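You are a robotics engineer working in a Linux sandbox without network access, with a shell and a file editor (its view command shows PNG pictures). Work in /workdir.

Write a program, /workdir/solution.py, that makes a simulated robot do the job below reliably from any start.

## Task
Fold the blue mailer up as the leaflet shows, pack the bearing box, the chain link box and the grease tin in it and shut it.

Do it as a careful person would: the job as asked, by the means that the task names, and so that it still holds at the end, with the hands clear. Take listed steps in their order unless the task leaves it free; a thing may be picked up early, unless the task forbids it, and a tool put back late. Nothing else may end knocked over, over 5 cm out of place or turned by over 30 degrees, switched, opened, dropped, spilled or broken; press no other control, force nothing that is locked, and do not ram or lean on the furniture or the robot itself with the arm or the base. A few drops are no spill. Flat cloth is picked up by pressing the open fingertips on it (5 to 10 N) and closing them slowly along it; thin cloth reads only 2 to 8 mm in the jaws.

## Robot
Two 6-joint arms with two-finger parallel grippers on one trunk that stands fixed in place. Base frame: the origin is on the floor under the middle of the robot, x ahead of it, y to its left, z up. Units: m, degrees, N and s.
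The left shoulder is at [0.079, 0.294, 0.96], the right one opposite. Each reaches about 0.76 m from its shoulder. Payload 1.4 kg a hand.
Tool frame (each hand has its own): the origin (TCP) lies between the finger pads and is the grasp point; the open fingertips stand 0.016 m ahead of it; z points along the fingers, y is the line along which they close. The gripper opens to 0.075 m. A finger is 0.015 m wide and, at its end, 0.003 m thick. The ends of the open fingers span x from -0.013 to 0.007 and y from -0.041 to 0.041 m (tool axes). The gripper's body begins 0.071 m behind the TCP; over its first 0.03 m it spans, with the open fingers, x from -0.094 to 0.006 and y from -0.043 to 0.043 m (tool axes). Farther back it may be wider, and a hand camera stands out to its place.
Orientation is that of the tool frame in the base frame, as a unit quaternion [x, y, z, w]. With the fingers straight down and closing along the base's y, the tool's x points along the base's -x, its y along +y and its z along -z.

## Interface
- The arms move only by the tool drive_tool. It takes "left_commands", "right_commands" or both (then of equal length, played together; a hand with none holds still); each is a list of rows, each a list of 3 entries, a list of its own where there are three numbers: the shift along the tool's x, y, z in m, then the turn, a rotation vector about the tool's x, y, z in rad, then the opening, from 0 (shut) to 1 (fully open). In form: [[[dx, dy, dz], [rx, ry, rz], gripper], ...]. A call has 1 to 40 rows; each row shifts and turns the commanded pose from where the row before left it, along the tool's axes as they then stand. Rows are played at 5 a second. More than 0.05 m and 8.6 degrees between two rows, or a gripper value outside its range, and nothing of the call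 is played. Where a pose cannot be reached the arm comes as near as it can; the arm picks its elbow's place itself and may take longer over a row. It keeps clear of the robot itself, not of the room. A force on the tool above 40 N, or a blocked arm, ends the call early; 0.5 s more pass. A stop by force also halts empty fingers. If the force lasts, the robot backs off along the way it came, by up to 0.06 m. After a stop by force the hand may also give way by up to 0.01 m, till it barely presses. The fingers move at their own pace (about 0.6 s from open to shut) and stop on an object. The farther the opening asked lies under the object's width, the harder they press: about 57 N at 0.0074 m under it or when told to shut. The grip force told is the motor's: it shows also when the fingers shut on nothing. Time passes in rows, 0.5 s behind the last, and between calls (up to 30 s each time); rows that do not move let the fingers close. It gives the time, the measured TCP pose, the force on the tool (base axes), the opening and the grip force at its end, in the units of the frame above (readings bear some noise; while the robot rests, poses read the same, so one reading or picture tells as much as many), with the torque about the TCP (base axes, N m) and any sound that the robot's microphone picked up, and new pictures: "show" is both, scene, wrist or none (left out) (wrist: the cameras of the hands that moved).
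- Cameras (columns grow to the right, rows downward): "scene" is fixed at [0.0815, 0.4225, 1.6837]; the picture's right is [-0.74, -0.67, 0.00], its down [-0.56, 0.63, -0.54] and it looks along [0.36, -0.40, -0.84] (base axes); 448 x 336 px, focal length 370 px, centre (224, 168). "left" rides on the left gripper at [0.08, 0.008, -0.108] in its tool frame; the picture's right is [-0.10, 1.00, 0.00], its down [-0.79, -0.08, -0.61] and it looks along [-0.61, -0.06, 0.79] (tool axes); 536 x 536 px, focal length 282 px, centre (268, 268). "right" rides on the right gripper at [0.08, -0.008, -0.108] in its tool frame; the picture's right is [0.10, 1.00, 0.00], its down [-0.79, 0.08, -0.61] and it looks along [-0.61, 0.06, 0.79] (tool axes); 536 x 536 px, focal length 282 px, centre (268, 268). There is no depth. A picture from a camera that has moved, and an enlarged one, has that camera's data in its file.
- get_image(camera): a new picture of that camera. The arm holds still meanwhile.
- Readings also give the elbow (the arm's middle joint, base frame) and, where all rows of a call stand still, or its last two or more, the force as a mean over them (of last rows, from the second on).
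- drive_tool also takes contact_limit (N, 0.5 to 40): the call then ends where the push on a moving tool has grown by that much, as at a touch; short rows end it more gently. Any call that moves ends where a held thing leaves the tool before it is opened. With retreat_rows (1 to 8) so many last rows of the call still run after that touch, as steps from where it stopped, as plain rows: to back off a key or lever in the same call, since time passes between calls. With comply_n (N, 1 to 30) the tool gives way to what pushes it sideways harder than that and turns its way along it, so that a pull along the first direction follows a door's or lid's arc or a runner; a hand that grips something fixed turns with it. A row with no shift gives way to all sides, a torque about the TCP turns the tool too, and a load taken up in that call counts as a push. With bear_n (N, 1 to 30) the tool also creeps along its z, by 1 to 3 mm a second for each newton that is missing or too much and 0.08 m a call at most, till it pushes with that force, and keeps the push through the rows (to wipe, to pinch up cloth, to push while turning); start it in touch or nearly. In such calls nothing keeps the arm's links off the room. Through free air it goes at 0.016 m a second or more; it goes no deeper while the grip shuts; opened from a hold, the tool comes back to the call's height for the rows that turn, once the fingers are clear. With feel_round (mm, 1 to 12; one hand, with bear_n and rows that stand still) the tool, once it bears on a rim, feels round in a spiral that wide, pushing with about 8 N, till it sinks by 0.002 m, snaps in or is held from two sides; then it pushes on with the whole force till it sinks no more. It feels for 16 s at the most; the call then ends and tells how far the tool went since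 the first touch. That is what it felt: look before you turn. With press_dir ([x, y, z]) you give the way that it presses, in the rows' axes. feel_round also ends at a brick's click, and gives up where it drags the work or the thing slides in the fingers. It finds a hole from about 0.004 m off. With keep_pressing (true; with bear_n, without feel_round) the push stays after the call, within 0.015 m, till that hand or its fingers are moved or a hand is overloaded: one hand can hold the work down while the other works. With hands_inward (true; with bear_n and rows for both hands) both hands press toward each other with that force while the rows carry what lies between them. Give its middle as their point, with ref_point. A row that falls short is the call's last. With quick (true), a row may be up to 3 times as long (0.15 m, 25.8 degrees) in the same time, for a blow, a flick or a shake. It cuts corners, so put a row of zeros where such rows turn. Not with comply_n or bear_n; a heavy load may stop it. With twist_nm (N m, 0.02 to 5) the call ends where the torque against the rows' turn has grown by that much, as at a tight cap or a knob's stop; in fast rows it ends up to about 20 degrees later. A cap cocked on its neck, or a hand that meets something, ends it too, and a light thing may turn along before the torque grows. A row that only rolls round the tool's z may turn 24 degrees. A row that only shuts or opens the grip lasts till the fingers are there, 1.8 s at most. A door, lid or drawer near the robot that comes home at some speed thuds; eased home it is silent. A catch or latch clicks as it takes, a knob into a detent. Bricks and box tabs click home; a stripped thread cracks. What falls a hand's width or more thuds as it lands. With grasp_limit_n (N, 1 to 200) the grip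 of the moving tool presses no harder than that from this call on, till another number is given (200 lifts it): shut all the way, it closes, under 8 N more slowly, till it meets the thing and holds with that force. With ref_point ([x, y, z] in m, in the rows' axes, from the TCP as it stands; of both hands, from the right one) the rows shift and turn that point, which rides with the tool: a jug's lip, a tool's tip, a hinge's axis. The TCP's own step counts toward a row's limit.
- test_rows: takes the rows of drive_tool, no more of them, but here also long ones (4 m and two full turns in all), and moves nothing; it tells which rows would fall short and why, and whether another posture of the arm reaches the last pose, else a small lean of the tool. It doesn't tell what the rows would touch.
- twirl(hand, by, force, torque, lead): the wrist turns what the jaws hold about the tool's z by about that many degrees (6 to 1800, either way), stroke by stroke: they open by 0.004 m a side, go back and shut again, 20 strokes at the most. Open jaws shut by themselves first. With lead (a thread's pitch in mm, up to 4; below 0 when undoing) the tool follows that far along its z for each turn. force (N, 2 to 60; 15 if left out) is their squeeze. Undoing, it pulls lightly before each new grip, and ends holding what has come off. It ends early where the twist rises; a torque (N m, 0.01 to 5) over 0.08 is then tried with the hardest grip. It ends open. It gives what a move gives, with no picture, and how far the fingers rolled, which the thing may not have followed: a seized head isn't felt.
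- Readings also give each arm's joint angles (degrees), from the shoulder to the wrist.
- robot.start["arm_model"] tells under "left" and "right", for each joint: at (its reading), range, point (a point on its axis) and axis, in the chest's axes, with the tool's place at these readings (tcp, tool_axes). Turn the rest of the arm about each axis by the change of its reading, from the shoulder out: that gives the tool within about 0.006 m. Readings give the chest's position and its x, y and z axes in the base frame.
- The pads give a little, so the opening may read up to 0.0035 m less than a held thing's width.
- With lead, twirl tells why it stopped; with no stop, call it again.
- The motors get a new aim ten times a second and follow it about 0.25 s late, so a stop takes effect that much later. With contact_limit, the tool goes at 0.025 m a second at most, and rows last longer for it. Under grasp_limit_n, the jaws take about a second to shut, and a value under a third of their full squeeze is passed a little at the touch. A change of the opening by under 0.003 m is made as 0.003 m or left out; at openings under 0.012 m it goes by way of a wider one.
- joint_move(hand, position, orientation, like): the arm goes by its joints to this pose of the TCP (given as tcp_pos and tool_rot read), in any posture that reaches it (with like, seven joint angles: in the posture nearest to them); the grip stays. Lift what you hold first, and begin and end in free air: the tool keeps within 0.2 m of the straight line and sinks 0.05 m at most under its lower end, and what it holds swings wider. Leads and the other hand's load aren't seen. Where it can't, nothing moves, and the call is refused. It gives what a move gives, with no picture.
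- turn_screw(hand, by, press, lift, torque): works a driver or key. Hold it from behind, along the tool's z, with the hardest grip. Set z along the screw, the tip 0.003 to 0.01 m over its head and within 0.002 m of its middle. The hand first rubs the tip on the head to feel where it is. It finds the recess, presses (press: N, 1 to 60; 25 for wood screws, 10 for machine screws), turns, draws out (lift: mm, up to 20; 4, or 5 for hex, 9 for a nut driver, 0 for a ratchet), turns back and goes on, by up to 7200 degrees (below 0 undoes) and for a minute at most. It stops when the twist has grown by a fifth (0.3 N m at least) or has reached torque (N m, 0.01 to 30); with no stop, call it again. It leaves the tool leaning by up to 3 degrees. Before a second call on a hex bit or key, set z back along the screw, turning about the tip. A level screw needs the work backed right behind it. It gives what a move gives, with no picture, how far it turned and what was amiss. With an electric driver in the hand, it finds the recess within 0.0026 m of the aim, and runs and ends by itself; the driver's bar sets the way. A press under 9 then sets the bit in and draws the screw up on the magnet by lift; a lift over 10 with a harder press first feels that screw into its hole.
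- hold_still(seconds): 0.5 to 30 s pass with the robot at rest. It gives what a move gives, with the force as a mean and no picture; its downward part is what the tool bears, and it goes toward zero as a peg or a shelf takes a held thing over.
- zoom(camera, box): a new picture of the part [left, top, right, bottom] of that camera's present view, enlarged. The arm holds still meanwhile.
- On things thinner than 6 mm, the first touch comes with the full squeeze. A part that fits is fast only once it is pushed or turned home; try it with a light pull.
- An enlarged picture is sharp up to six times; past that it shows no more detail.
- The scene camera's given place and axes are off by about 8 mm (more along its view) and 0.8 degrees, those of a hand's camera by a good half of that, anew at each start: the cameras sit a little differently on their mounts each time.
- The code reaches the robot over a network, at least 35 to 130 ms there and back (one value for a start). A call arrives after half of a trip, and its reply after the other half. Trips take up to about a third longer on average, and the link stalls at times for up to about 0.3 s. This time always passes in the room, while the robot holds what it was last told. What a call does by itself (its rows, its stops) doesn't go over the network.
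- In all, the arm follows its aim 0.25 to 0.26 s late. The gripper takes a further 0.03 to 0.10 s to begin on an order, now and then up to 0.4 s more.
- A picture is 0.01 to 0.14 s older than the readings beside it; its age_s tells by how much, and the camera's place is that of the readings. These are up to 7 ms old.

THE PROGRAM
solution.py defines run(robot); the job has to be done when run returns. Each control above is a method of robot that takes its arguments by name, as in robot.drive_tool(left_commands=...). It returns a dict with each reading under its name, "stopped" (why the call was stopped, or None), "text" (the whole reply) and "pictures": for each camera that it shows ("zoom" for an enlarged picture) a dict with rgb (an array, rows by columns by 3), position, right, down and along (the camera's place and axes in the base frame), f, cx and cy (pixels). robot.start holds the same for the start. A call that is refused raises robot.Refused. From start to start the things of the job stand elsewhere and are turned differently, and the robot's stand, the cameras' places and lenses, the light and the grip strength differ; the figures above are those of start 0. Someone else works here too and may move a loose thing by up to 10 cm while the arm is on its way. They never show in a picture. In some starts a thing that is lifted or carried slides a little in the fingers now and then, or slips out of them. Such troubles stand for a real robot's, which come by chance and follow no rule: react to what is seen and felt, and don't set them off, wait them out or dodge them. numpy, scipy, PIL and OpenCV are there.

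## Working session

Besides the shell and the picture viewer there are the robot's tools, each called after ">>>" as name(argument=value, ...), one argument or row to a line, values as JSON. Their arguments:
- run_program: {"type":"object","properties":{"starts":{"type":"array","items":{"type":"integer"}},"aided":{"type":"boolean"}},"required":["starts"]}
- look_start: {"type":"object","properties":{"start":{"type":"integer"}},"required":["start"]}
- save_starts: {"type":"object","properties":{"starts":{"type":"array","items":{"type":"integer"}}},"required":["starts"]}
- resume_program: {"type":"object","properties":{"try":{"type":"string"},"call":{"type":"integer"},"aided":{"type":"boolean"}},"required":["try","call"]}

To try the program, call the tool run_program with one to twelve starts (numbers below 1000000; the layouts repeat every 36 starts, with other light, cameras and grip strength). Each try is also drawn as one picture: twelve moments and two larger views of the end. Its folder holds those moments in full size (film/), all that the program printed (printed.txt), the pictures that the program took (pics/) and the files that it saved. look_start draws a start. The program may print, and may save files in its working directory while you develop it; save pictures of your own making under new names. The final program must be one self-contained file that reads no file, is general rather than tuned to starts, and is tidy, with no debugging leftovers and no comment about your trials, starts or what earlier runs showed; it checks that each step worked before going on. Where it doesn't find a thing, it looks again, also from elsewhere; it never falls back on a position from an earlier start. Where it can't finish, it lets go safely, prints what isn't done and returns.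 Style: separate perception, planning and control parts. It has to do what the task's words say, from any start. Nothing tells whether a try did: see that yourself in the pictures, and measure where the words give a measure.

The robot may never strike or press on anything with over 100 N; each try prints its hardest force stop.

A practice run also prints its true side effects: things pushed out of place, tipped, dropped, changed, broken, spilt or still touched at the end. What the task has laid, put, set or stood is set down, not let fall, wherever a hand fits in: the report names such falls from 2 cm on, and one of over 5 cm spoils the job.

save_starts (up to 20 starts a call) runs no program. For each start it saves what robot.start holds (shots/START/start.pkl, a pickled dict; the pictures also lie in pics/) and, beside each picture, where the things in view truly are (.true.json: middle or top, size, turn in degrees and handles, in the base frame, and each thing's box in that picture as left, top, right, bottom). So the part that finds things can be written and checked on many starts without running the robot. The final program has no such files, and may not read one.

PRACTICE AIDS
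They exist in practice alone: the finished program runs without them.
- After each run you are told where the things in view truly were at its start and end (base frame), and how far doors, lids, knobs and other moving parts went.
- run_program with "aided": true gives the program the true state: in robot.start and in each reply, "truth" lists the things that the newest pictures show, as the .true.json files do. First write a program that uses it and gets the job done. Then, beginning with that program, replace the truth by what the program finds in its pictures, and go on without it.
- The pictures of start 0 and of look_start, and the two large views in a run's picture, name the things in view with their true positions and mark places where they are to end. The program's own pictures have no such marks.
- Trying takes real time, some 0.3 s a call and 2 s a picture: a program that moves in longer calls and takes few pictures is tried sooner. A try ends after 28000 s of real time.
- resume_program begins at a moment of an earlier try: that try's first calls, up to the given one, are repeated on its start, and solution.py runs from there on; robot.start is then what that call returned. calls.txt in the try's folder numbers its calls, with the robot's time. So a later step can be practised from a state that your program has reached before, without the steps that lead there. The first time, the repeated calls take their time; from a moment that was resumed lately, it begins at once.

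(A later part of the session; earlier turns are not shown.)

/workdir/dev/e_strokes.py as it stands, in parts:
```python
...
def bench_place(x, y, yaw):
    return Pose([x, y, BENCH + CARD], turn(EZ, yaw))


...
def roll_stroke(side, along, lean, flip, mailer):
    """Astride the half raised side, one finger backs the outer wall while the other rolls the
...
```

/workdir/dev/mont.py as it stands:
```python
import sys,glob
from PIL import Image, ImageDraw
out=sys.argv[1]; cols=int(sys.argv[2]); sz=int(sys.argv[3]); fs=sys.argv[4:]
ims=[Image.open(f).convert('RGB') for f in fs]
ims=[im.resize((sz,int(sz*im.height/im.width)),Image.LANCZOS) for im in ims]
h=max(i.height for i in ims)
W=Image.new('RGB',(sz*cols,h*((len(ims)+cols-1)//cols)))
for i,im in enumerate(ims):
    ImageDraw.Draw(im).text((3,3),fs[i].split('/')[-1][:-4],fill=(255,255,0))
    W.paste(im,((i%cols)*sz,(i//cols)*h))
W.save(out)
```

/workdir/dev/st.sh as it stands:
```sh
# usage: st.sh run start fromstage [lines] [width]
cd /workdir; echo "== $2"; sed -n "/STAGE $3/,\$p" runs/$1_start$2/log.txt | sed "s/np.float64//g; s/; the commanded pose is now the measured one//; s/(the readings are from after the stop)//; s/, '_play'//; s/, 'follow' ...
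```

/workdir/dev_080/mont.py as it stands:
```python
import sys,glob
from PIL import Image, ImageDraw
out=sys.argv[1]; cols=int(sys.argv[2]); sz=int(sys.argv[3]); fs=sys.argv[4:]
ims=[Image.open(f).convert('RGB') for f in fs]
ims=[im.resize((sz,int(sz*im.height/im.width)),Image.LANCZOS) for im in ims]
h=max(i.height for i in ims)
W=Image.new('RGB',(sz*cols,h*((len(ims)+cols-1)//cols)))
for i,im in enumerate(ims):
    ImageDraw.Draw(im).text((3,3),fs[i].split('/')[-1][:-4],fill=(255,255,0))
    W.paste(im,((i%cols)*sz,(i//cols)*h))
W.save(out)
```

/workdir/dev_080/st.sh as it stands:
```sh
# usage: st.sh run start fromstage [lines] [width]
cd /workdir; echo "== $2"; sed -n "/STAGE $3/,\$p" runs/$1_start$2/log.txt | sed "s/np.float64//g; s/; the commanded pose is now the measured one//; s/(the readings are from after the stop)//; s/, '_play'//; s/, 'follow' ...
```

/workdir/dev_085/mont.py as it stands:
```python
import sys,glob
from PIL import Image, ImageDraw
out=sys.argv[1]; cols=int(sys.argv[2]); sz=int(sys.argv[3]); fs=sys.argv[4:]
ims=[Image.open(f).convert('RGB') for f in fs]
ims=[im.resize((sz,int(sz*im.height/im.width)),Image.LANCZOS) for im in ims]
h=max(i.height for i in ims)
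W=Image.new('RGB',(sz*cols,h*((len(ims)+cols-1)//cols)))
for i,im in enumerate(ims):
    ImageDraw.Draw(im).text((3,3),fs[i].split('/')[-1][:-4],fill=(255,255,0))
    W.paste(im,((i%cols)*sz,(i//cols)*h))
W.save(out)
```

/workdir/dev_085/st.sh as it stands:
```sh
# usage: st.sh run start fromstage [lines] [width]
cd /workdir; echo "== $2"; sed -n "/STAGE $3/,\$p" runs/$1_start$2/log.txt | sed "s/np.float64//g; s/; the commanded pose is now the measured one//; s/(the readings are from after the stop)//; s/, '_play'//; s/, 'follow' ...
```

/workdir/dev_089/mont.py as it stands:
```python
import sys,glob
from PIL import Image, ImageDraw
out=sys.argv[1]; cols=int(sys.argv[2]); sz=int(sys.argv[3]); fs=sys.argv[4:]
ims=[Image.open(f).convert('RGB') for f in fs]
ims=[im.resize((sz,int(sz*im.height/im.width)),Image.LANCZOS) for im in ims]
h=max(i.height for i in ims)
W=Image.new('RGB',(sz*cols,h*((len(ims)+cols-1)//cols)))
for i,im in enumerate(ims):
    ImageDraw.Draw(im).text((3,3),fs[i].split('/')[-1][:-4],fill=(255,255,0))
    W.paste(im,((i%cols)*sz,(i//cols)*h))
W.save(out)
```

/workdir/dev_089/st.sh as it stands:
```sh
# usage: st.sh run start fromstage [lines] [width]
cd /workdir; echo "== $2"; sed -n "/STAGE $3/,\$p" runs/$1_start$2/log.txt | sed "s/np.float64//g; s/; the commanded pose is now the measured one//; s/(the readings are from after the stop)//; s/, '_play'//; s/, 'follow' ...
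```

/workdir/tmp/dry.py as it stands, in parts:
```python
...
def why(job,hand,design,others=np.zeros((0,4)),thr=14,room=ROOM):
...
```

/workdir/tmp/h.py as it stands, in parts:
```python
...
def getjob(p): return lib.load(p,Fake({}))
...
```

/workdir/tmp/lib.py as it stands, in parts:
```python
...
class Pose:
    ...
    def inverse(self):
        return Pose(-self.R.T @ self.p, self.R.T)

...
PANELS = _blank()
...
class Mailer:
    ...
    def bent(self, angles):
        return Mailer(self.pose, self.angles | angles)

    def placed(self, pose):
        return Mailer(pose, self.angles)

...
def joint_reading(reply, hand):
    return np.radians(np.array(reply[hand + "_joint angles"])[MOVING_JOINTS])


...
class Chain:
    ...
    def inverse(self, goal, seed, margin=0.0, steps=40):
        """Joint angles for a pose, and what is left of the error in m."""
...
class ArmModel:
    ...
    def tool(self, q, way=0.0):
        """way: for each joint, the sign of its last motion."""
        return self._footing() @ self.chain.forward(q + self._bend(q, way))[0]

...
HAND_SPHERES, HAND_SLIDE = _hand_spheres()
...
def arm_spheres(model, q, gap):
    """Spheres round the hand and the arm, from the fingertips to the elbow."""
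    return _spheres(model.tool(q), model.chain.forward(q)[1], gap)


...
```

>>> resume_program(
  try="091_start10",
  call=344,
  aided=true,
)

```text
start 10: the program ran to its end; ended at 1208 s after 106 calls; force stops 0; side effects: spare links is still touched; picture: runs/092_start10/film.png
truly, at the start (base frame, m): blue mailer middle [0.481, 0.265, 0.741], turned -72.0 degrees; bearing box middle [0.403, -0.22, 0.752], turned 160.0 degrees; blue mailer inside top [0.485, 0.267, 0.743], turned -72.0 degrees; chain link box middle [0.433, -0.152, 0.752], turned 153.0 degrees; grease tin middle [0.462, -0.087, 0.753], turned 156.0 degrees; blue mailer front wall middle [0.397, 0.239, 0.741], turned to 0.0 degrees (shut 90.0, open 0.0); blue mailer right front ear middle [0.434, 0.129, 0.741], turned to -0.0 degrees (shut 90.0, open 0.0); spares tray middle [0.433, -0.152, 0.745], turned 156.0 degrees; blue mailer left front ear middle [0.363, 0.348, 0.741], turned to -0.0 degrees (shut 90.0, open 0.0); blue mailer right outer wall middle [0.519, 0.146, 0.741], turned to -0.0 degrees (shut 90.0, open 0.0); blue mailer left outer wall middle [0.442, 0.384, 0.741], turned to -0.0 degrees (shut 90.0, open 0.0); blue mailer right wall top middle [0.53, 0.113, 0.741], turned to 0.0 degrees (shut 90.0, open 0.0); blue mailer left wall top middle [0.432, 0.418, 0.741], turned to 0.0 degrees (shut 90.0, open 0.0); blue mailer right inner wall middle [0.54, 0.081, 0.741], turned to 0.0 degrees (shut 90.0, open 0.0); blue mailer back wall middle [0.565, 0.293, 0.741], turned to -0.0 degrees (shut 90.0, open 0.0); blue mailer left inner wall middle [0.421, 0.45, 0.741], turned to 0.0 degrees (shut 90.0, open 0.0)
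truly, at the end (base frame, m): blue mailer middle [0.371, 0.125, 0.741], turned -90.0 degrees; bearing box middle [0.403, -0.22, 0.752], turned 160.0 degrees; blue mailer inside top [0.375, 0.126, 0.743], turned -90.0 degrees; chain link box middle [0.371, 0.12, 0.845], turned -179.0 degrees; grease tin middle [0.462, -0.087, 0.753], turned 156.0 degrees; blue mailer lid middle [0.429, 0.126, 0.859], turned to -0.2 degrees (shut 90.0, open 0.0); blue mailer front wall middle [0.314, 0.125, 0.773], turned to 89.3 degrees (shut 90.0, open 0.0); blue mailer right wall top middle [0.372, 0.035, 0.805], turned to 80.8 degrees (shut 90.0, open 0.0); blue mailer back wall middle [0.428, 0.126, 0.773], turned to 89.3 degrees (shut 90.0, open 0.0); blue mailer tuck flap middle [0.43, 0.126, 0.942], turned to 0.0 degrees (shut 90.0, open 0.0); blue mailer left wall top middle [0.371, 0.216, 0.805], turned to 80.0 degrees (shut 90.0, open 0.0); blue mailer right inner wall middle [0.372, 0.039, 0.775], turned to 98.5 degrees (shut 90.0, open 0.0); blue mailer right lid wing middle [0.43, 0.021, 0.86], turned to 0.0 degrees (shut 90.0, open 0.0); blue mailer right outer wall middle [0.372, 0.032, 0.773], turned to 89.6 degrees (shut 90.0, open 0.0); blue mailer right front ear middle [0.34, 0.035, 0.772], turned to 89.5 degrees (shut 90.0, open 0.0); blue mailer left inner wall middle [0.371, 0.212, 0.775], turned to 99.2 degrees (shut 90.0, open 0.0)
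truly, parts that move: blue mailer front wall turns from 90 (shut) to 0 (open) degrees: 0 at the start, 0 to 149.4 on the way, 89.3 at the end; blue mailer right front ear turns from 90 (shut) to 0 (open) degrees: -0 at the start, -27 to 167.6 on the way, 89.5 at the end; blue mailer left front ear turns from 90 (shut) to 0 (open) degrees: -0 at the start, -28.2 to 168.7 on the way, 89.5 at the end; blue mailer right outer wall turns from 90 (shut) to 0 (open) degrees: -0 at the start, -3.3 to 90.4 on the way, 89.6 at the end; blue mailer left outer wall turns from 90 (shut) to 0 (open) degrees: -0 at the start, -0 to 90.4 on the way, 89.6 at the end; blue mailer right wall top turns from 90 (shut) to 0 (open) degrees: 0 at the start, -0.3 to 98.2 on the way, 80.8 at the end; blue mailer left wall top turns from 90 (shut) to 0 (open) degrees: 0 at the start, -0.1 to 85.6 on the way, 80 at the end; blue mailer right inner wall turns from 90 (shut) to 0 (open) degrees: 0 at the start, -0.1 to 110.7 on the way, 98.5 at the end
```

```bash
cd /workdir; sh dev/st.sh 092 10 s09 400 170 | sed -n '/plan R roll/,$p' | cut -c1-170
```

```text
plan R roll -1 -0.01 32 -1 m12 
  see#381 [0.382 0.239] -5 s0.80/281 
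     > roll_ approach [38, 4] err [ 0 -1  0] F [-3 -3  1] gap 19.8 | T 38 6 1 86 85 | err [-3  1 -3] F [-1  1 19] d203
      #383 outerR=76
     > roll_ sweep [69, 10] err [2 3 3] F [-2 -4  0] gap 25.6 | T 76 9 3 86 85 | err [-2  1 -2] F [-1  2 19] d127
      #384 ebR=90 efR=90 innerR=13 outerR=90 topR=28
     > roll_ sweep [90, 20] err [1 3 2] F [0 0 4] gap 35.6 | T 90 28 13 86 85 | err [-3  0 -2] F [-1  4 18] d88
      #385 topR=57
     > roll_ sweep [90, 40] err [0 1 2] F [0 0 4] gap 46.6 | T 90 57 13 86 85 | err [-3  1 -2] F [-1  2 19] d86
      #386 innerR=10 topR=83
     > roll_ sweep [90, 45] err [ 6 -3  0] F [-2 -3  2] gap 40.6 | T 90 83 10 86 85 | err [-3  1 -3] F [-1  1 18] d78
      #387 innerR=44 topR=98
     > roll_ lower [90, 75] err [ 5 -2  4] F [-2 -6  3] gap 35.0 | T 90 98 44 86 86 | err [-3  1 -3] F [-3  1 17] d14
      #388 innerR=111 topR=69
     > roll_ pinch [] err [ 6 -2  3] F [4 5 0] gap 8.4 | T 90 69 111 86 86 | err [-2  1 -2] F [-1  2 18] d27
     > roll_ ease [] err [ 5 -2  2] F [4 5 2] gap 8.8 | T 90 69 111 86 86 | err [-2  1 -2] F [-1  2 18] d29
      #390 innerR=100 topR=80
   SOUND 390 click, click
     > roll_ iron [] err [ 2 -3  6] F [-2 -2 20] gap 9.4 | T 90 80 100 88 86 | err [-2  1 -2] F [-2  2 17] d30
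     > roll_ relax [] err [2 0 9] F [ 0 -1  9] gap 9.0 | T 90 80 100 88 86 | err [-2  1 -2] F [-3  2 20] d30
     > roll_ leave [90, 90] err [ 3 -5 -6] F [-1  0 -2] gap 30.0 | T 90 81 98 88 86 | err [-2  1 -2] F [-2  2 19] d33
  see#394 [0.38  0.238] -5 s0.87/235 ebL=83 efL=88 [ebL]
STAGE s10 roll in the left side wall #394 t1082
plan L roll 1 -0.01 20 -1 m12 
plan R clasp outer_right 0.022 26 -1 m7 
  see#396 [0.381 0.238] -4 s0.87/144 
  see#403 [0.381 0.234] -5 s0.84/308 
     > roll_ approach [39, 1] err [0 2 1] F [0 1 1] gap 20.0 | T 39 1 1 88 88 | err [-2 -2 -5] F [ 1  2 10] d179
      #405 ebL=88 outerL=78
     > roll_ sweep [70, 10] err [-1 -1  0] F [ 2  3 -1] gap 25.8 | T 78 3 2 88 88 | err [-3 -1 -4] F [-1 -3 10] d125
      #406 innerL=13 outerL=90 topL=25
     > roll_ sweep [90, 20] err [-3  1  2] F [-1  1  2] gap 35.6 | T 90 25 13 88 88 | err [-4  0 -5] F [-2 -4 10] d87
      #407 topL=57
     > roll_ sweep [90, 40] err [-3  0  3] F [-3 -2  3] gap 46.4 | T 90 57 13 88 88 | err [-3 -1 -5] F [ 1  3 11] d102
      #408 outerL=85 topL=86
     > roll_ sweep [90, 45] err [4 7 1] F [3 4 2] gap 40.8 | T 85 86 11 88 88 | err [-3 -1 -4] F [ 1  3 12] d80
      #409 innerL=78 topL=66 wingL=18 M=[0.387, 0.235, 0.742] -8 t1
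      #410 innerL=64 outerL=90 topL=83
     > roll_ lower [90, 75] err [ 0  0 -1] F [1 1 3] gap 36.4 | T 90 83 64 88 88 | err [-1 -3 -3] F [0 0 1] d18
      #411 innerL=107 topL=73
     > roll_ pinch [] err [-1 -1  1] F [-2 -1  2] gap 8.6 | T 90 73 107 88 88 | err [-2 -5 -3] F [0 0 0] d35
     > roll_ ease [] err [-1 -3  0] F [-3 -2  2] gap 9.0 | T 90 73 107 88 88 | err [-2 -5 -3] F [1 0 1] d37
      #413 front=89 innerL=100 topL=81
   SOUND 413 click, click
     > roll_ iron [] err [-3 -3 -3] F [ 0 -1 20] gap 9.2 | T 90 81 100 89 88 | err [-2 -5 -3] F [0 0 1] d30
     > roll_ relax [] err [ 0 -3 -1] F [ 0  1 10] gap 9.0 | T 90 81 100 89 88 | err [-2 -5 -3] F [0 0 0] d32
      #415 wingL=3
     > roll_ leave [90, 90] err [-3 -4 -2] F [ 0  1 -2] gap 30.0 | T 90 80 99 89 88 | err [-1 -4 -2] F [1 0 1] d46
  see#417 [0.385 0.231] -7 s0.92/274 
STAGE s11 pack the spares #417 t1139
slide [0.37 0.12] -0 clasp outer_right 0.01 34 -1 m17
      #419 back=89
      #420 M=[0.375, 0.14, 0.772] 0 t5
  see#422 [0.383 0.12 ] -0 s0.23/314 [floor]
  SEARCH [0.43  0.204] -60
  see#423 [0.435 0.203] -63 s0.11/359 back=87(89) [floor]
FAIL the mailer is not to be seen [attempt, pack_all, place, slide, observe]
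free_hands #423
      #424 M=[0.377, 0.138, 0.741] 2 t0
  see#430 [0.377 0.135] 2 s0.96/111 
slide [0.37 0.12] -0 clasp outer_right 0.01 26 -1 m21
  see#432 [0.377 0.138] 2 s0.94/148 
      #435 M=[0.371, 0.126, 0.742] 0 t0
  see#437 [0.369 0.123] 0 s0.95/202 
  spare#440 ch [ 0.432 -0.153] d[-1. -1.] -1
  spare#440 be [ 0.401 -0.22 ] d[-2. -0.] 1
  spare#440 gr [ 0.462 -0.087] d[ 0. -0.] 0
  spare#442 ch [ 0.43  -0.154] d[-3. -2.] -1
  spare#442 be [ 0.399 -0.221] d[-4. -1.] -1
  spare#442 gr [ 0.46  -0.088] d[-2. -1.] 0
plan R pack chain link box 180 31 0 0 m24 
  spare#445 ch [ 0.43  -0.153] d[-3. -1.] 1
      #447 chain link box=[0.432, -0.153, 0.849]
      #448 chain link box=[0.371, 0.12, 0.845]
  see#450 [0.369 0.124] -0 s0.94/351 
EXC AttributeError("NoneType object has no attribute func") [(work, 2465), (attempt, 2474), (pack_all, 2713), (pack, 2692), (lay_in, 2671)]
```

```bash
cd /workdir && cat dev/g_kpack.py dev/e_tpack.py
```

```text
    # ---- packing ----

    def look_down(self, hand, x, y):
        """Looks at a place on the bench from above, and notes the spares that show."""
        posture = overhead_posture(self.arms[hand].model, hand, np.array([x, y, SPARE_LEVEL]), self.space(hand))
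        if posture is None:
            return {}
        self.go(hand, posture, FULL_GAP)
        view = self.body.look(hand)
        seen = {spare: pose for spare in SPARES if (pose := find_spare(view, spare))}
        self.spares |= seen
        self.tray = {spare: pose.p for spare, pose in seen.items()} | self.tray
        return seen

    def search(self, spare):
        last = [self.spares[spare].p[:2]] if spare in self.spares else []
        for place in last + LOOKOUTS + [self.mailer.pose.p[:2]]:
            if spare in self.look_down("right", *place):
                return
        raise JobFailed(f"the {spare.name} is nowhere to be seen")

    def is_packed(self, spare):
        """Whether the spare lies in the mailer, clear of where the lid's flaps go."""
        corners = self.mailer.pose.inverse() @ self.spares[spare] @ spare.corners
        return bool(np.all(np.abs(corners[:, :2] - [0.003, 0]) < [0.054, 0.082]))

    def holds(self, stroke):
        return abs(self.body.gap("right") - stroke.width + 0.001) < 0.005

    def plan_packing(self, spare):
        """A stroke that packs the spare; if the mailer must stand elsewhere for it, that is done instead."""
        designs, room = pack_designs(spare, self.spares[spare]), self.room(without=spare)
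        for place, brushing in product([self.mailer.pose, *PACK_PLACES], ((), ("tuck",))):
            mailer = self.mailer.placed(place)
            space = Space(mailer.cloud(brushing), self.arms["left"].spheres(), room)
            stroke = choose_stroke(self.arms["right"].model, mailer, designs, lambda *_: space, 7)
            if stroke is not None and stroke.merit > 2.5:
                if place is self.mailer.pose:
                    return stroke
                self.place(place)
                self.let_go("right")
                return None
        raise JobFailed(f"there is no room to take the {spare.name}")

    def pick(self, spare, stroke):
        """Takes the spare up and returns the stroke as it was done; None if the spare has moved."""
        self.go("right", stroke.postures[0], stroke.steps()[0].gap, rest=3)
        self.body.move("right", stroke.parts["approach"], rest=4)
        self.arms["right"].learn_lag()
        pose = find_spare(self.body.look("right"), spare)
        if pose is None or np.linalg.norm(pose.p - self.spares[spare].p) > 0.012:
            self.body.move("right", stroke.parts["lift"][1:])
            return None
        self.spares[spare] = Pose(pose.p, self.spares[spare].R)
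        stroke = drawn_up(partial(pack_stroke, spare, self.spares[spare], *stroke.design.args[2:]), self.mailer)
        self.play("right", stroke, "grasp", "lift")
        return stroke

    def lay_in(self, stroke):
        """Carries what the right hand holds into the mailer; False if it is lost on the way."""
        arm = self.arms["right"]
        self.go("right", posture_for(arm.model, stroke.parts["carry"][0].pose), load=stroke.load)
        self.glance(HANDS, ("lid", "tuck"))
        if not self.holds(stroke):
            return False
        stroke = stroke.design(self.mailer)
        self.play("right", stroke, "lower")
        arm.learn_lag()
        self.play("right", stroke, "lay", "leave")
        return True

    def put_back(self, stroke):
        """Sets what the right hand holds down where it was taken from."""
        above, taken = stroke.parts["lift"][-1].pose, stroke.parts["grasp"][0].pose
        self.body.withdraw("right", max(0, above.p[2] - self.arms["right"].pose().p[2]) * EZ, release=False)
        self.go("right", posture_for(self.arms["right"].model, above), load=stroke.load)
        self.body.move("right", [Step(taken.shifted(0.01 * EZ)), Step(taken, speed=0.012)]
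                       + [Step(taken, gap=stroke.width + 0.01)] * 6 + [Step(above)])

    def pack(self, spare):
        for _ in range(7):
            self.search(spare)
            if self.is_packed(spare):
                return
            stroke = self.plan_packing(spare)
            stroke = stroke and self.pick(spare, stroke)
            try:
                if stroke and self.holds(stroke) and self.lay_in(stroke):
                    self.spares[spare] = self.mailer.pose @ Pose(spare.slot)
                    return
            except JobFailed:
                if self.holds(stroke) and self.arms["right"].gap < stroke.width:
                    self.put_back(stroke)
                raise
        raise JobFailed(f"the {spare.name} could not be packed")

    def pack_all(self):
        self.busy = "right", {}
        if not self.spares and not is_near(self.mailer.pose, PACK_PLACES[0], 0.01, 3):
            self.place(PACK_PLACES[0])
        self.let_go("right")
        self.park("left")
        for spare in SPARES:
            if spare not in self.spares:
                self.search(spare)
        for _ in range(3):
            for spare in SPARES:
                if not self.is_packed(spare):
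                    self.pack(spare)
            seen = self.look_down("right", *self.mailer.pose.p[:2])
            self.glance(["right"])
            for spare in set(SPARES) - set(seen):
                self.search(spare)
            if all(map(self.is_packed, SPARES)):
                self.spares = {}
                return
        raise JobFailed("the spares do not all lie in the mailer")


PACK_PLACES = [bench_place(*place) for place in ((0.37, 0.12, 0), (0.37, 0.15, 0), (0.345, 0.15, 0), (0.39, 0.13, 15),
                                                 (0.33, 0.17, -10), (0.35, 0.17, 20), (0.35, 0.185, 0))]
LOOKOUTS = [(0.41, -0.22), (0.36, -0.1), (0.4, -0.34), (0.5, -0.2), (0.3, -0.25), (0.3, 0.05)]


def overhead_posture(model, hand, target, space):
    """A posture from which the hand's camera looks steeply down at the target, or None."""
    for slant, lean, swing, height in product((20, 30), (0, 15), (0, -30, 30, -60, 60), (0.29, 0.25)):
        R = leaning(hand, target, lean, swing)
        sight = turn(EZ, heading(target - SHOULDERS[hand]) + swing) @ turn(EY, -slant) @ -EZ
        q = find_posture(model, at(R, target - height * sight, model.mount.p))
        if q is not None and joint_margin(model, q) > 5:
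            if space.clearance(arm_spheres(model, q, FULL_GAP)) > 0.025:
                return q
    return None


def pack_stroke(spare, pose, quarter, lean, cant, yaw, mailer):
    """Takes a spare by two of its sides, and sets it down in its slot in the mailer.

    quarter: how the hand is turned on the spare; yaw: how it is turned in the mailer."""
    grip = at(turn(EZ, quarter) @ turn(EX, -cant) @ turn(EY, -lean) @ DOWN, [0, 0, 0.0135], np.array([-0.002, 0, 0.008]))
    width = spare.width(quarter)
    taken, laid = pose @ grip, mailer.pose @ Pose(spare.slot, turn(EZ, yaw - quarter)) @ grip
    wide, loose = min(width + 0.022, FULL_GAP), width + 0.007
    stroke = Stroke(
        approach=[Step(taken.shifted(0.07 * EZ), gap=wide), Step(taken.shifted(0.028 * EZ))],
        grasp=[Step(taken, speed=0.025)] + [Step(taken, gap=width - 0.01)] * 14,
        lift=[Step(taken.shifted(0.01 * EZ), speed=0.02), Step(taken.shifted(0.1 * EZ))],
        carry=[Step(laid.shifted(0.1 * EZ))],
        lower=[Step(laid.shifted(0.07 * EZ)), Step(laid.shifted(0.035 * EZ)), Step(laid.shifted(0.01 * EZ))],
        lay=[Step(laid, speed=0.012), Step(laid, force=-1.5 * EZ)],
        leave=[Step(laid, gap=loose)] * 6 + [Step(laid.shifted(0.03 * EZ)), Step(laid.shifted(0.09 * EZ))])
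    stroke.grips, stroke.width, stroke.load = dict.fromkeys(stroke.parts, 10), width, grip.inverse() @ spare.cloud[::5]
    return stroke


def pack_designs(spare, pose):
    """The middle spare is set down first, so only there have the fingers room on both its sides."""
    quarters = (0, 180, 90, 270) if spare.faces else range(0, 360, 30)
    ways = [(quarter, 4, 83) for quarter in quarters] if spare.slot[1] else [(0, 0, 0), (180, 0, 0)]
    leans = {-1: (17, 22, 12), 0: (31, 27, 23), 1: (24, 20, 28)}[np.sign(spare.slot[1])]
    return [partial(pack_stroke, spare, pose, quarter, lean, cant, yaw) for lean in leans for quarter, cant, yaw in ways]
```

```bash
cd /workdir && grep STOP runs/092_start10/log.txt; cat runs/092_start10/stop*.txt | cut -c1-700; echo; cat runs/091_start10/log.txt | grep STOP; ls runs/092_start10/film; sed -n '409,411p' runs/092_start10/calls.txt
```

```text
   STOP 409 stopped in row 13 (left hand): the held thing left the tool; the commanded pose is now the measured one
time_s: 1120.4
left_tcp_pos: [0.386, 0.3289, 0.8084]
left_tool_rot: [0.014, 0.979, -0.037, 0.202]
left_force: [-0.2, 1.0, 0.8]
left_wrist_torque: [-0.35, 0.09, 0.2]
left_finger_gap: 0.0348
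left_finger_force: 3.3
left_joint angles: [-7.8, 14.8, 0.0, 130.9, 11.6, 82.6, -7.9]
left_elbow: [0.1471, 0.3118, 1.215]
right_tcp_pos: [0.3534, 0.1458, 0.7944]
right_tool_rot: [0.025, 0.977, -0.021, 0.213]
right_force: [0.2, -0.3, 2.1]
right_wrist_torque: [0.16, -0.09, -0.18]
right_finger_gap: 0.009
right_finger_force: 30.7
right_joint angles: [59.7, 65.8, 0.0, 45.2, 58.8, 112.6, 60.6]
right_elbow: [0.191, -0.0752, 1.0681]
left joints allow a turn about the tool's z of: [110.0, -130.0]
chest position: [-0.0001, 0.0, 0.96]
chest axes: [[1.0, 0.0, 0.0001], [0.0, 1.0, 0.0], [-0.0001, 0.0, 1.0]]
stopped in row 13 (left hand): the held thing left the tool; the commanded pose is now the measured one
{'left_commands': 19, 'grasp_limit_n': 25}

   STOP 387 stopped in row 2 (left hand): the force on the tool passed its limit at 40 N (the readings are from after the stop); the commanded pose is now the measured one
00_91s.png
01_120s.png
02_155s.png
03_194s.png
04_255s.png
05_328s.png
06_417s.png
07_526s.png
08_666s.png
09_798s.png
10_993s.png
11_1208s.png
409 1120.4 s drive_tool
410 1122.4 s drive_tool
411 1126.5 s drive_tool
```

```bash
cd /workdir && grep -n "HAND_SPHERES" dev/c_arm.py | head; sed -n '/^def _hand_spheres\|^HAND_/,/^def arm_spheres/p' dev/c_arm.py | head -70; cat tmp/h.py | head -30
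```

```text
import sys,pickle,types,json,glob,time
sys.path.insert(0,'/workdir/tmp')
import lib
from lib import *
np.set_printoptions(precision=4, suppress=True, linewidth=200)
sys.modules['<run_path>']=lib
lib._reg=lambda:None
lib.log=print
lib.dump=lambda *a,**k:None
class Fake:
    Refused=KeyError
    def __init__(s,start): s.start=start
def getjob(p): return lib.load(p,Fake({}))
def start_of(k):
    st=pickle.load(open(f'/workdir/shots/{k}/start.pkl','rb'))
    T={}
    for f in glob.glob(f'/workdir/shots/{k}/pics/*.true.json'): T|={t['name']:t for t in json.load(open(f))['things']}
    return st,T
def loadsee(f):
    V,p,R,A,T,*more=pickle.load(open(f,'rb'))
    views=[View(v[0],Pose(v[1],v[2]),*v[3:]) for v in V]
    g,spread=more or (None,None)
    return views,Mailer(Pose(p,R),A),{TN.get(k,k):t['now'] for k,t in T.items() if 'now' in t},g and Mailer(Pose(g[0],g[1]),g[2]),spread
def draw(views,mailers,out,scale=1):
    ims=[]
    for v in views:
        im=cv2.resize(v.rgb[...,::-1].astype('u1'),None,fx=scale,fy=scale,interpolation=cv2.INTER_CUBIC)
        for M,c in zip(mailers,((0,255,0),(0,255,255))):
            e=EdgeSet(v,v.pose,M); ok=e.support()
            for p,o in zip(e.pixels,ok): cv2.circle(im,(int((p[0]+.5)*scale),int((p[1]+.5)*scale)),1,c if o else (0,0,255),-1)
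```

```bash
cd /workdir && cat dev/e_plan.py
```

```text
# =============================================================================
# Planning: free space
# =============================================================================

class Step:
    """A true tool pose to pass, with the gap of the fingers (m), the force to exert (N)
    and the bends that the mailer should then have."""

    def __init__(self, pose, gap=None, force=(0, 0, 0), speed=None, bends=None):
        self.pose, self.gap, self.force = pose, gap, np.array(force, float)
        self.speed, self.bends, self.fits = speed, bends, True

    def moved(self, motion):
        return Step(motion @ self.pose, self.gap, motion.R @ self.force, self.speed, self.bends)


def _hand_spheres():
    """Spheres that fill the shut hand (x, y, z, radius), and how each moves with the gap."""
    spheres = []
    for height, thick, width in ((2, 3, 12), (8, 4, 18), (15, 5, 24), (24, 6.5, 32),
                                 (35, 10, 42), (49, 14, 56), (66, 21, 84)):
        for x in np.linspace(6 - thick / 2, 6 - width + thick / 2, int(np.ceil(width / max(thick, 7)))):
            spheres += [(x, side * thick / 2, 16 - height, thick / 2, side / 2) for side in (1, -1)]
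    spheres += [(x, y, -88, 19, 0) for x in (-77, -44, -11) for y in (-28, 0, 28)]
    spheres += [(-44, 0, -122, 34, 0), (-44, 0, -160, 34, 0),
                (88, 0, -116, 20, 0), (55, 0, -128, 10, 0), (20, 0, -138, 12, 0)]
    spheres = np.array(spheres, float)
    return spheres[:, :4] * MM, spheres[:, 4]


HAND_SPHERES, HAND_SLIDE = _hand_spheres()
FINGER_END = np.count_nonzero(HAND_SPHERES[:, 2] > -0.012)


def arm_spheres(model, q, gap):
    """Spheres round the hand and the arm, from the fingertips to the elbow."""
    return _spheres(model.tool(q), model.chain.forward(q)[1], gap)


def _spheres(tool, joints, gap):
    hand = tool @ (HAND_SPHERES[:, :3] + np.outer(HAND_SLIDE * gap, EY))
    _, shoulder, elbow, wrist, knuckle, _ = joints
    links = [np.r_[knuckle, 0.052], np.r_[(knuckle + wrist) / 2, 0.05], np.r_[(shoulder + elbow) / 2, 0.045]]
    links += [np.r_[wrist + (elbow - wrist) * k, 0.054] for k in (0, 0.25, 0.5, 0.75, 1)]
    return np.vstack([np.c_[hand, HAND_SPHERES[:, 3]], links])


def outside(*excess):
    return np.linalg.norm(np.maximum(excess, 0), axis=0)


def body_clearance(chain, q, gap):
    """How far this command keeps off those that the robot refuses: near its shelf, shoulder or upper arm."""
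    tool, joints, _ = chain.forward(q)
    spheres = _spheres(tool, joints, gap)[:len(HAND_SPHERES) + 2]
    centres, radii = spheres[:, :3], np.maximum(spheres[:, 3], 0.02 * (np.arange(len(spheres)) > FINGER_END))
    shelf = outside(centres[:, 0] - 0.16, centres[:, 2] - 0.85)
    shoulder = outside(np.linalg.norm(centres[:, :2] - joints[0, :2], axis=1), centres[:, 2] - 0.93) - 0.045
    upper = joints[2] - joints[1]
    nearest = joints[1] + np.outer(np.clip((centres - joints[1]) @ upper / (upper @ upper), 0, 1), upper)
    return (np.min([shelf, shoulder, np.linalg.norm(centres - nearest, axis=1) - 0.042], 0) - radii).min() - 0.008


class Room:
    """The bench, the walls, and on the right the tray, the leaflet behind it and the rack beside it.

    tray: where the spares were first seen, which tells how far off the leaflet and the rack must be;
    spares: the poses of those that are in the way."""

    def __init__(self, tray=(), spares=None):
        self.clutter, self.leaflet, self.rack, self.things = 0.025, 0.49, -0.58, None
        if len(tray) == len(SPARES):
            self.clutter, self.leaflet = 0.004, max(0.49, max(x for x, _, _ in tray) + 0.055)
            self.rack = min(-0.41, min(y for _, y, _ in tray) - 0.14)
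        if spares:
            self.things = cKDTree(np.vstack([pose @ spare.cloud for spare, pose in spares.items()]))

    def clearance(self, spheres):
        x, y, z, radius = spheres.T
        tray = outside(y, z - BENCH - self.clutter)
        if self.things:
            tray = np.minimum(tray, self.things.query(spheres[:, :3])[0] - 0.004)
        leaflet = outside(y - 0.07, 0.85 * (self.leaflet - x) + 0.52 * (z - BENCH), z - 1.02)
        rack = outside(y - self.rack, 0.36 - x)
        return np.min([z - BENCH, 0.72 - x, 0.64 - y, y + 0.58, tray, leaflet, rack], 0) - radius


ROOM = Room()


def sphere_distances(ours, theirs):
    if len(theirs) == 0:
        return np.full(len(ours), np.inf)
    between = np.linalg.norm(ours[:, None, :3] - theirs[:, :3], axis=2)
    return (between - theirs[:, 3]).min(1) - ours[:, 3]


class Space:
    """What an arm has to keep clear of: the room, card, and the other arm's spheres."""

    ARM_MARGIN = 0.018

    def __init__(self, cloud, other=NO_SPHERES, room=ROOM):
        self.tree, self.other, self.room = cKDTree(cloud), other, room

    def clearance(self, spheres, touching=False):
        """The least distance to anything; when touching, the fingers' ends may meet card and bench."""
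        card = self.tree.query(spheres[:, :3], distance_upper_bound=0.1)[0] - CARD / 2 - spheres[:, 3]
        room = self.room.clearance(spheres)
        if touching:
            card[:FINGER_END] = np.inf
            room[:FINGER_END] = 3 * room[:FINGER_END] + 0.012
        return min(card.min(), room.min(), self.arm_clearance(spheres))

    def arm_clearance(self, spheres):
        return sphere_distances(spheres, self.other).min() - self.ARM_MARGIN


def find_posture(model, pose, near=None):
    """Joint angles for a true tool pose, or None."""
    bearing = np.radians(heading(pose.p - model.chain.points[0])) * np.sign(model.chain.axes[0, 2])
    seeds = [np.r_[bearing, np.radians([35, 90, 55, 90, roll])] for roll in (-60, 60)]
    for seed in seeds if near is None else [near]:
        q, miss = model.solve(pose, seed)
        if miss < 5e-4 and body_clearance(model.chain, q, 0.03) > 0:
            return q
    return None


def posture_for(model, pose):
    q = find_posture(model, pose)
    if q is None:
        raise JobFailed(f"the arm cannot reach {np.round(pose.p, 3)}")
    return q


def joint_margin(model, q):
    """Degrees to the nearest joint limit."""
    return np.degrees(min((q - model.chain.limits[:, 0]).min(), (model.chain.limits[:, 1] - q).min()))


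def find_route(model, start, goal, gap, space, load=np.zeros((0, 3)), margin=0.015):
    """Postures that lead from start to goal through free space; load: points of a held thing, in the tool's frame."""
    def room_at(q):
        held = np.c_[model.tool(q) @ load, np.full(len(load), 0.006)]
        return min(space.clearance(np.vstack([held, arm_spheres(model, q, gap)])), body_clearance(model.chain, q, gap) + 0.005)

    leeway = [(q, min(margin, room_at(q) - 0.002)) for q in (start, goal)]

    def free(a, b):
        for k in np.linspace(0, 1, int(np.degrees(np.abs(b - a).max()) / 2) + 2)[1:]:
            q = a + (b - a) * k
            needed = min(least + 0.06 * np.abs(q - end).max() for end, least in leeway)
            if room_at(q) < min(margin, needed):
                return False
        return True

    def ways_out(q):
        pose, out = model.tool(q), [q]
        for shift in (-0.05 * pose.R[:, 2], 0.06 * EZ, -0.1 * pose.R[:, 2], 0.12 * EZ):
            backed = find_posture(model, pose.shifted(shift), q)
            if backed is not None and free(q, backed):
                out.append(backed)
        return out

    if free(start, goal):
        return [goal]
    exits, entries = ways_out(start), ways_out(goal)
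    pairs = [(a, b) for a in exits for b in entries]
    for a, b in sorted(pairs, key=lambda ab: np.abs(ab[0] - start).sum() + np.abs(ab[1] - goal).sum()):
        if free(a, b):
            return [a, b, goal]
    chance = np.random.default_rng(0)
    low, high = model.chain.limits.T
    for attempt in range(300):
        a, b = pairs[chance.integers(len(pairs))]
        via = a + (b - a) * chance.uniform(0, 1, 6) + chance.normal(0, 0.1 + attempt / 500, 6)
        via = np.clip(via - [0, chance.uniform(0, 0.6), 0, 0, 0, 0], low + 0.1, high - 0.1)
        if room_at(via) > margin and free(a, via) and free(via, b):
            return [a, via, b, goal]
    raise JobFailed("there is no free way for the arm")


class Stroke:
    """Steps for one hand, in named parts, checked for reach and room; it may touch the handled panels."""

    def __init__(self, handled=(), **parts):
        self.handled, self.parts, self.grips, self.clasps, self.design = handled, parts, {}, False, None
        self.postures, self.spheres, self.merit = [], [], -np.inf

    def steps(self):
        return [step for part in self.parts.values() for step in part]

    def rate(self, model, space_at, to_beat=-np.inf):
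        """The merit is the least of all margins, in mm of room or degrees of joint range."""
        q, gap, bends, merit = None, 0.0, {}, np.inf
        for step in self.steps():
            q = find_posture(model, step.pose, q) if step.fits else None
            if q is None:
                return
            gap, bends = gap if step.gap is None else step.gap, step.bends or bends
            spheres = arm_spheres(model, q, gap)
            space = space_at(bends, self.handled)
            room = space.clearance(spheres, touching=True)
            self.postures.append(q)
            self.spheres.append(spheres)
            command = q + model.chain.lead(q, step.force)
            if step.force.any():
                self.spheres.append(arm_spheres(model, command, gap))
                room = min(room, space.arm_clearance(self.spheres[-1]))
            merit = min(merit, room / MM + 6, body_clearance(model.chain, command, gap) / MM,
                        joint_margin(model, q), (np.degrees(q[2]) - 22) / 1.5)
            if merit <= to_beat:
                return
        self.merit = merit

    def push(self):
        """The strongest level force."""
        return max((step.force for step in self.steps()), key=lambda force: np.linalg.norm(force[:2]))

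    def swept(self):
        """Spheres round all the room that the arm takes on its way."""
        spheres = np.vstack(self.spheres)
        return spheres[np.unique(np.round(spheres / 0.004), axis=0, return_index=True)[1]]


def spaces(mailer, others=NO_SPHERES):
    """Gives the Space for any bends of this mailer."""
    space = cache(lambda bends, handled: Space(mailer.bent(dict(bends)).cloud(handled), others))
    return lambda bends, handled: space(tuple(bends.items()), handled)


def spaces_beside(mailer, work):
    """Gives the Space that another hand's stroke, and the card that it moves, leave free."""
    shapes = [mailer.bent(dict(bends)) for bends in {tuple((step.bends or {}).items()) for step in work.steps()}]
    space = cache(lambda handled: Space(np.vstack([shape.cloud(handled) for shape in [mailer, *shapes]]), work.swept()))
    return lambda bends, handled: space(handled)


def drawn_up(design, mailer):
    """A design makes a stroke for a mailer; the stroke keeps its design."""
    stroke = design(mailer)
    stroke.design = design
    return stroke


def choose_stroke(model, mailer, designs, space_at, enough=12.0):
    """Of these ways to do a thing, the first with enough margin, or else the one with the most; None if none works."""
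    best = None
    for design in designs:
        stroke = drawn_up(design, mailer)
        stroke.rate(model, space_at, best.merit if best else 0.0)
        if stroke.merit > (best.merit if best else 0.0):
            best = stroke
            if best.merit >= enough:
                break
    return best


def choose_from_groups(model, mailer, groups, space_at, margin=4.0):
    """The best stroke of the first group that has one with this margin, or else of all; None if none works.

    A group is a list of designs, or a function that makes one."""
    strokes = []
    for group in groups:
        stroke = choose_stroke(model, mailer, group(model, mailer, space_at) if callable(group) else group, space_at)
        if stroke and stroke.merit > margin:
            return stroke
        strokes += [stroke] if stroke else []
    return max(strokes, key=lambda stroke: stroke.merit, default=None)
```

```bash
cd /workdir/tmp && cat > w1.py <<'E'
from dry import *
job=getjob('092_start10/s10'); arm=job.arms['left']; m=arm.model
q=np.radians([-7.8,14.8,130.9,11.6,82.6,-7.9])
print(np.degrees(arm.q))
print('signs',np.degrees(joint_reading({'left_joint angles':[-7.8,14.8,0.0,130.9,11.6,82.6,-7.9]},'left')))
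q=joint_reading({'left_joint angles':[-7.8,14.8,0.0,130.9,11.6,82.6,-7.9]},'left')
S=arm_spheres(m,q,.035)
for name,pose in (('plan',bench_place(.381,.234,-5)),('true',bench_place(.387-.004,.235,-8))):
    M=job.mailer.placed(pose).bent({'back':88,'front':88})
    T=M.pose.inverse()@m.tool(q); print(name,'tool',T.p*1e3,T.R[:,2],T.R[:,0])
    P=M.pose.inverse()@S[:,:3]; c=M.panels['wing_left']@PANELS['wing_left'].cloud
    d=cKDTree(c).query(S[:,:3])[0]-S[:,3]-.0015
    for i in np.argsort(d)[:4]: print('  ',i,(HAND_SPHERES[i]*1e3).round() if i<len(HAND_SPHERES) else '',(P[i]*1e3).round(),round(d[i]*1e3,1))
job.mailer=job.mailer.placed(bench_place(.381,.234,-5)).bent({'back':88})
for along in (-.01,-.018):
  for lean in (20,26,32):
    why(job,'left',partial(roll_stroke,1,along,lean,-1),thr=18)
s=roll_stroke(1,-.01,20,-1,job.mailer)
for p in ('sweep','lower','pinch'):
  for st in s.parts[p][-3:]: T=job.mailer.pose.inverse()@st.pose; print(p,T.p*1e3,T.R[:,2])
E
python3 w1.py
```

```text
[ -5.5  23.2 138.5  -6.9  76.4  11.2]
signs [ -7.8  14.8 130.9  11.6  82.6  -7.9]
plan tool [-4.8063 91.3304 62.7931] [ 0.3731 -0.071  -0.9251] [-0.9235 -0.1245 -0.3629]
   54 [-77. -28. -88.  19.] [ 36.  79. 175.] 8.6
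   53 [-68. -10. -50.  10.] [ 41.  76. 137.] 8.7
   55 [-77.   0. -88.  19.] [ 33. 107. 172.] 12.2
   52 [-68.  10. -50.  10.] [ 36. 131. 130.] 12.7
true tool [-11.421   89.685   62.7931] [ 0.3763 -0.0514 -0.9251] [-0.9157 -0.1727 -0.3629]
   54 [-77. -28. -88.  19.] [ 30.  80. 175.] 14.1
   53 [-68. -10. -50.  10.] [ 36.  76. 137.] 14.2
   55 [-77.   0. -88.  19.] [ 26. 108. 172.] 18.9
   52 [-68.  10. -50.  10.] [ 28. 131. 130.] 21.4
roll 1 -0.01 20 -1 | sweep6:wing_left[-68,10,-50]=15 sweep7:wing_left[-68,10,-50]=13 sweep10:wing_left[-68,10,-50]=10 sweep11:wing_left[-68,10,-50]=9 sweep12:wing_left[-77,0,-88]=7 lower1:tucklink0=15 lower2:tucklink0=11 pinch0:tucklink0=14 iron4:tucklink0=12 leave7:tuck[-77,-28,-88]=17
roll 1 -0.01 26 -1 | sweep8:wing_left[-68,10,-50]=17 sweep9:wing_left[-68,10,-50]=16 sweep10:wing_left[-68,10,-50]=13 sweep11:wing_left[-68,10,-50]=11 sweep12:wing_left[-68,10,-50]=10 iron4:body=11
roll 1 -0.01 32 -1 | sweep10:wing_left[-68,10,-50]=17 sweep11:wing_left[-68,10,-50]=14 sweep12:wing_left[-68,10,-50]=11 iron2:body=12 iron3:body=2 iron4:front[-5,-10,-50]=18 iron4:body=1
roll 1 -0.018 20 -1 | sweep9:wing_left[-68,10,-50]=18 sweep10:wing_left[-68,10,-50]=15 sweep11:wing_left[-68,10,-50]=13 sweep12:wing_left[-77,0,-88]=13
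roll 1 -0.018 26 -1 | sweep11:wing_left[-68,10,-50]=16 sweep12:wing_left[-68,10,-50]=15 iron3:body=11 iron4:front[-5,-10,-50]=17 iron4:body=3 leave3:front[-5,-10,-50]=18
roll 1 -0.018 32 -1 | sweep12:wing_left[-68,10,-50]=18 iron1:body=17 iron2:body=4 iron3:body=-5 iron4:front[-5,-10,-50]=11 iron4:body=-7
sweep [-2.8285 89.6604 64.1149] [ 0.246  -0.6947 -0.676 ]
sweep [-13.6302  85.9559  74.5548] [ 0.2802 -0.5736 -0.7698]
sweep [-12.7545  82.9826  70.1487] [ 0.31   -0.4226 -0.8517]
lower [-11.3196  79.3594  63.2065] [ 0.3368 -0.1736 -0.9254]
lower [-10.6187  77.662   52.2808] [ 0.3416 -0.0523 -0.9384]
lower [-10.304   76.8     40.4162] [ 0.342   0.     -0.9397]
pinch [-10.304   89.8     40.4162] [ 0.342   0.     -0.9397]
pinch [-10.304   89.8     40.4162] [ 0.342   0.     -0.9397]
pinch [-10.304   89.8     40.4162] [ 0.342   0.     -0.9397]
```

```bash
cd /workdir && grep -h "STOP" runs/08[05]_start*/log.txt | sed 's/.*stopped in row [0-9]* //; s/(the readings.*//; s/; the commanded.*//' | sort | uniq -c; grep -l "blocked" runs/08[05]_start*/log.txt; sh dev/st.sh 085 15 s04 30 170; grep -m1 -A1 "blocked" runs/085_start15/log.txt
```

```text
      1    STOP 427 stopped (right hand): the arm was blocked (hand on the robot's body)
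      5 (left hand): the arm was blocked
      1 (left hand): the arm was blocked (forearm on something outside)
      1 (left hand): the force on the tool passed its limit at 125 N 
      1 (left hand): the force on the tool passed its limit at 40 N 
      4 (right hand): the arm was blocked
     17 (right hand): the arm was blocked (hand on something outside)
      2 (right hand): the force on the tool passed its limit at 40 N 
      1 (right hand): the force on the tool passed its limit at 51 N 
      1 (right hand): the held thing left the tool
runs/080_start1/log.txt
runs/080_start18/log.txt
runs/080_start2/log.txt
runs/080_start20/log.txt
runs/080_start21/log.txt
runs/080_start3/log.txt
runs/080_start6/log.txt
runs/080_start7/log.txt
runs/085_start15/log.txt
== 15
STAGE s04 fold in the left front ear #188 t456
plan L push ear_front_left 0.012 0.044 140 0.03 0.004 z[ 0.3 -0.6 -0.7] z[ 0.3 -0.6 -0.7] m13 
FAIL stopped in row 15 (left hand): the arm was blocked [fold_ear, perform, begin, prepare, go]
free_hands #190
  see#198 [0.372 0.246] 3 s0.73/249 back=71 ebL=73 
plan L push ear_front_left 0.012 0.044 140 0.03 0.004 z[ 0.3 -0.6 -0.7] z[ 0.3 -0.6 -0.7] m14 
plan R press right [ 0  -0.19 0 ] (15, 0, 0) m29 
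  see#200 [0.373 0.245] 2 s0.90/150 
  see#205 [0.371 0.249] 4 s0.92/165 
FAIL stopped in row 4 (left hand): the arm was blocked [perform, play, move]
free_hands #206
  see#214 [0.372 0.246] 3 s0.73/252 front=74 efL=-5 [front]
  see#214 [0.372 0.246] 3 s0.73/252 front=74 efL=-5 [front]
  see#214 [0.372 0.246] 3 s0.73/253 front=74 efL=-5 [front]
  see#216 [0.371 0.247] 3 s0.86/544 front=74 efL=-6 
  see#216 [0.371 0.247] 3 s0.86/544 front=74 efL=-6 
  see#216 [0.371 0.247] 3 s0.86/544 front=74 efL=-6 
plan L push ear_front_left 0.012 0.044 140 0.03 0.004 z[ 0.3 -0.6 -0.7] z[ 0.3 -0.6 -0.7] m12 
plan R press right [ 0  -0.19 0 ] (15, 0, 0) m29 
  see#218 [0.37  0.247] 3 s0.89/155 
FAIL stopped in row 14 (left hand): the arm was blocked [fold_ear, perform, begin, prepare, go]
free_hands #221
  see#229 [0.372 0.245] 3 s0.73/249 front=74 efL=-6 [front]
  see#229 [0.372 0.245] 3 s0.73/253 front=75 efL=-6 [front]
  see#231 [0.371 0.246] 3 s0.87/549 front=74 efL=-5 
  see#231 [0.371 0.246] 3 s0.87/548 front=74 efL=-5 
plan L push ear_front_left 0.012 0.044 140 0.03 0.004 z[ 0.3 -0.6 -0.7] z[ 0.3 -0.6 -0.7] m12 
plan R press right [ 0  -0.19 0 ] (15, 0, 0) m29 
  see#234 [0.371 0.246] 3 s0.91/157 
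  see#238 [0.371 0.25 ] 4 s0.90/166 
   STOP 190 stopped in row 15 (left hand): the arm was blocked; the commanded pose is now the measured one
FAIL stopped in row 15 (left hand): the arm was blocked; the commanded pose is now the measured one ['fold_ear', 'perform', 'begin', 'prepare', 'go', 'follow', '_play']
```

```bash
cd /workdir && grep -B12 -A3 "125 N" runs/080_start*/log.txt | cut -c1-200 | tail -18; python3 dev/mont.py tmp/m.png 3 448 shots/15/pics/*scene.png runs/085_start15/film/11_*.png runs/085_start15/film/10_*.png; ls shots/15/pics
```

```text
runs/080_start13/log.txt-  see#424 [0.37  0.231] -4 s0.91/520 ebR=71 outerR=1 innerR=22(6) 
runs/080_start13/log.txt-FAIL the outer_right wall would not rise ['run', 'run', 'work', 'attempt', 'raise_side']
runs/080_start13/log.txt-free_hands #424
runs/080_start13/log.txt-      #426 front=64 M=[0.327, 0.24, 0.742] -2 t0
runs/080_start13/log.txt-  see#432 [0.34  0.242] -2 s0.97/179 ebR=71 innerR=22(6) outerR=1 ['ebR', 'innerR', 'outerR']
runs/080_start13/log.txt-  see#432 [0.34  0.242] -2 s0.97/179 ebR=71 innerR=22(6) outerR=1 ['ebR', 'innerR', 'outerR']
runs/080_start13/log.txt-  see#434 [0.339 0.243] -2 s0.97/370 ebR=71 innerR=22(6) outerR=1 
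runs/080_start13/log.txt-plan R raise_side -1 -0.01 20 -1 m7 
runs/080_start13/log.txt-plan L press left [0  0.025 0  ] (40, -50, 0) m21 
runs/080_start13/log.txt-  see#436 [0.341 0.242] -2 s0.88/146 innerR=22(6) 
runs/080_start13/log.txt-  see#440 [0.34  0.244] -2 s0.96/189 innerR=22(6) 
runs/080_start13/log.txt-      #442 M=[0.32, 0.245, 0.741] -9 t0
runs/080_start13/log.txt:   STOP 442 stopped in row 16 (left hand): the force on the tool passed its limit at 125 N (the readings are from after the stop); the commanded pose is now the measured on
runs/080_start13/log.txt:FAIL stopped in row 16 (left hand): the force on the tool passed its limit at 125 N (the readings are from after the stop); the commanded pose is now the measured one ['attemp
runs/080_start13/log.txt-free_hands #442
runs/080_start13/log.txt-  see#449 [0.335 0.248] -9 s0.96/169 ebR=69 innerR=22(6) outerR=1 ['ebR', 'innerR', 'outerR']
runs/080_start13/log.txt-  see#449 [0.335 0.248] -9 s0.96/169 ebR=70 innerR=22(6) outerR=0 ['ebR', 'innerR', 'outerR']
000_left.json
000_left.png
000_left.true.json
000_right.json
000_right.png
000_right.true.json
000_scene.json
000_scene.png
000_scene.true.json
```

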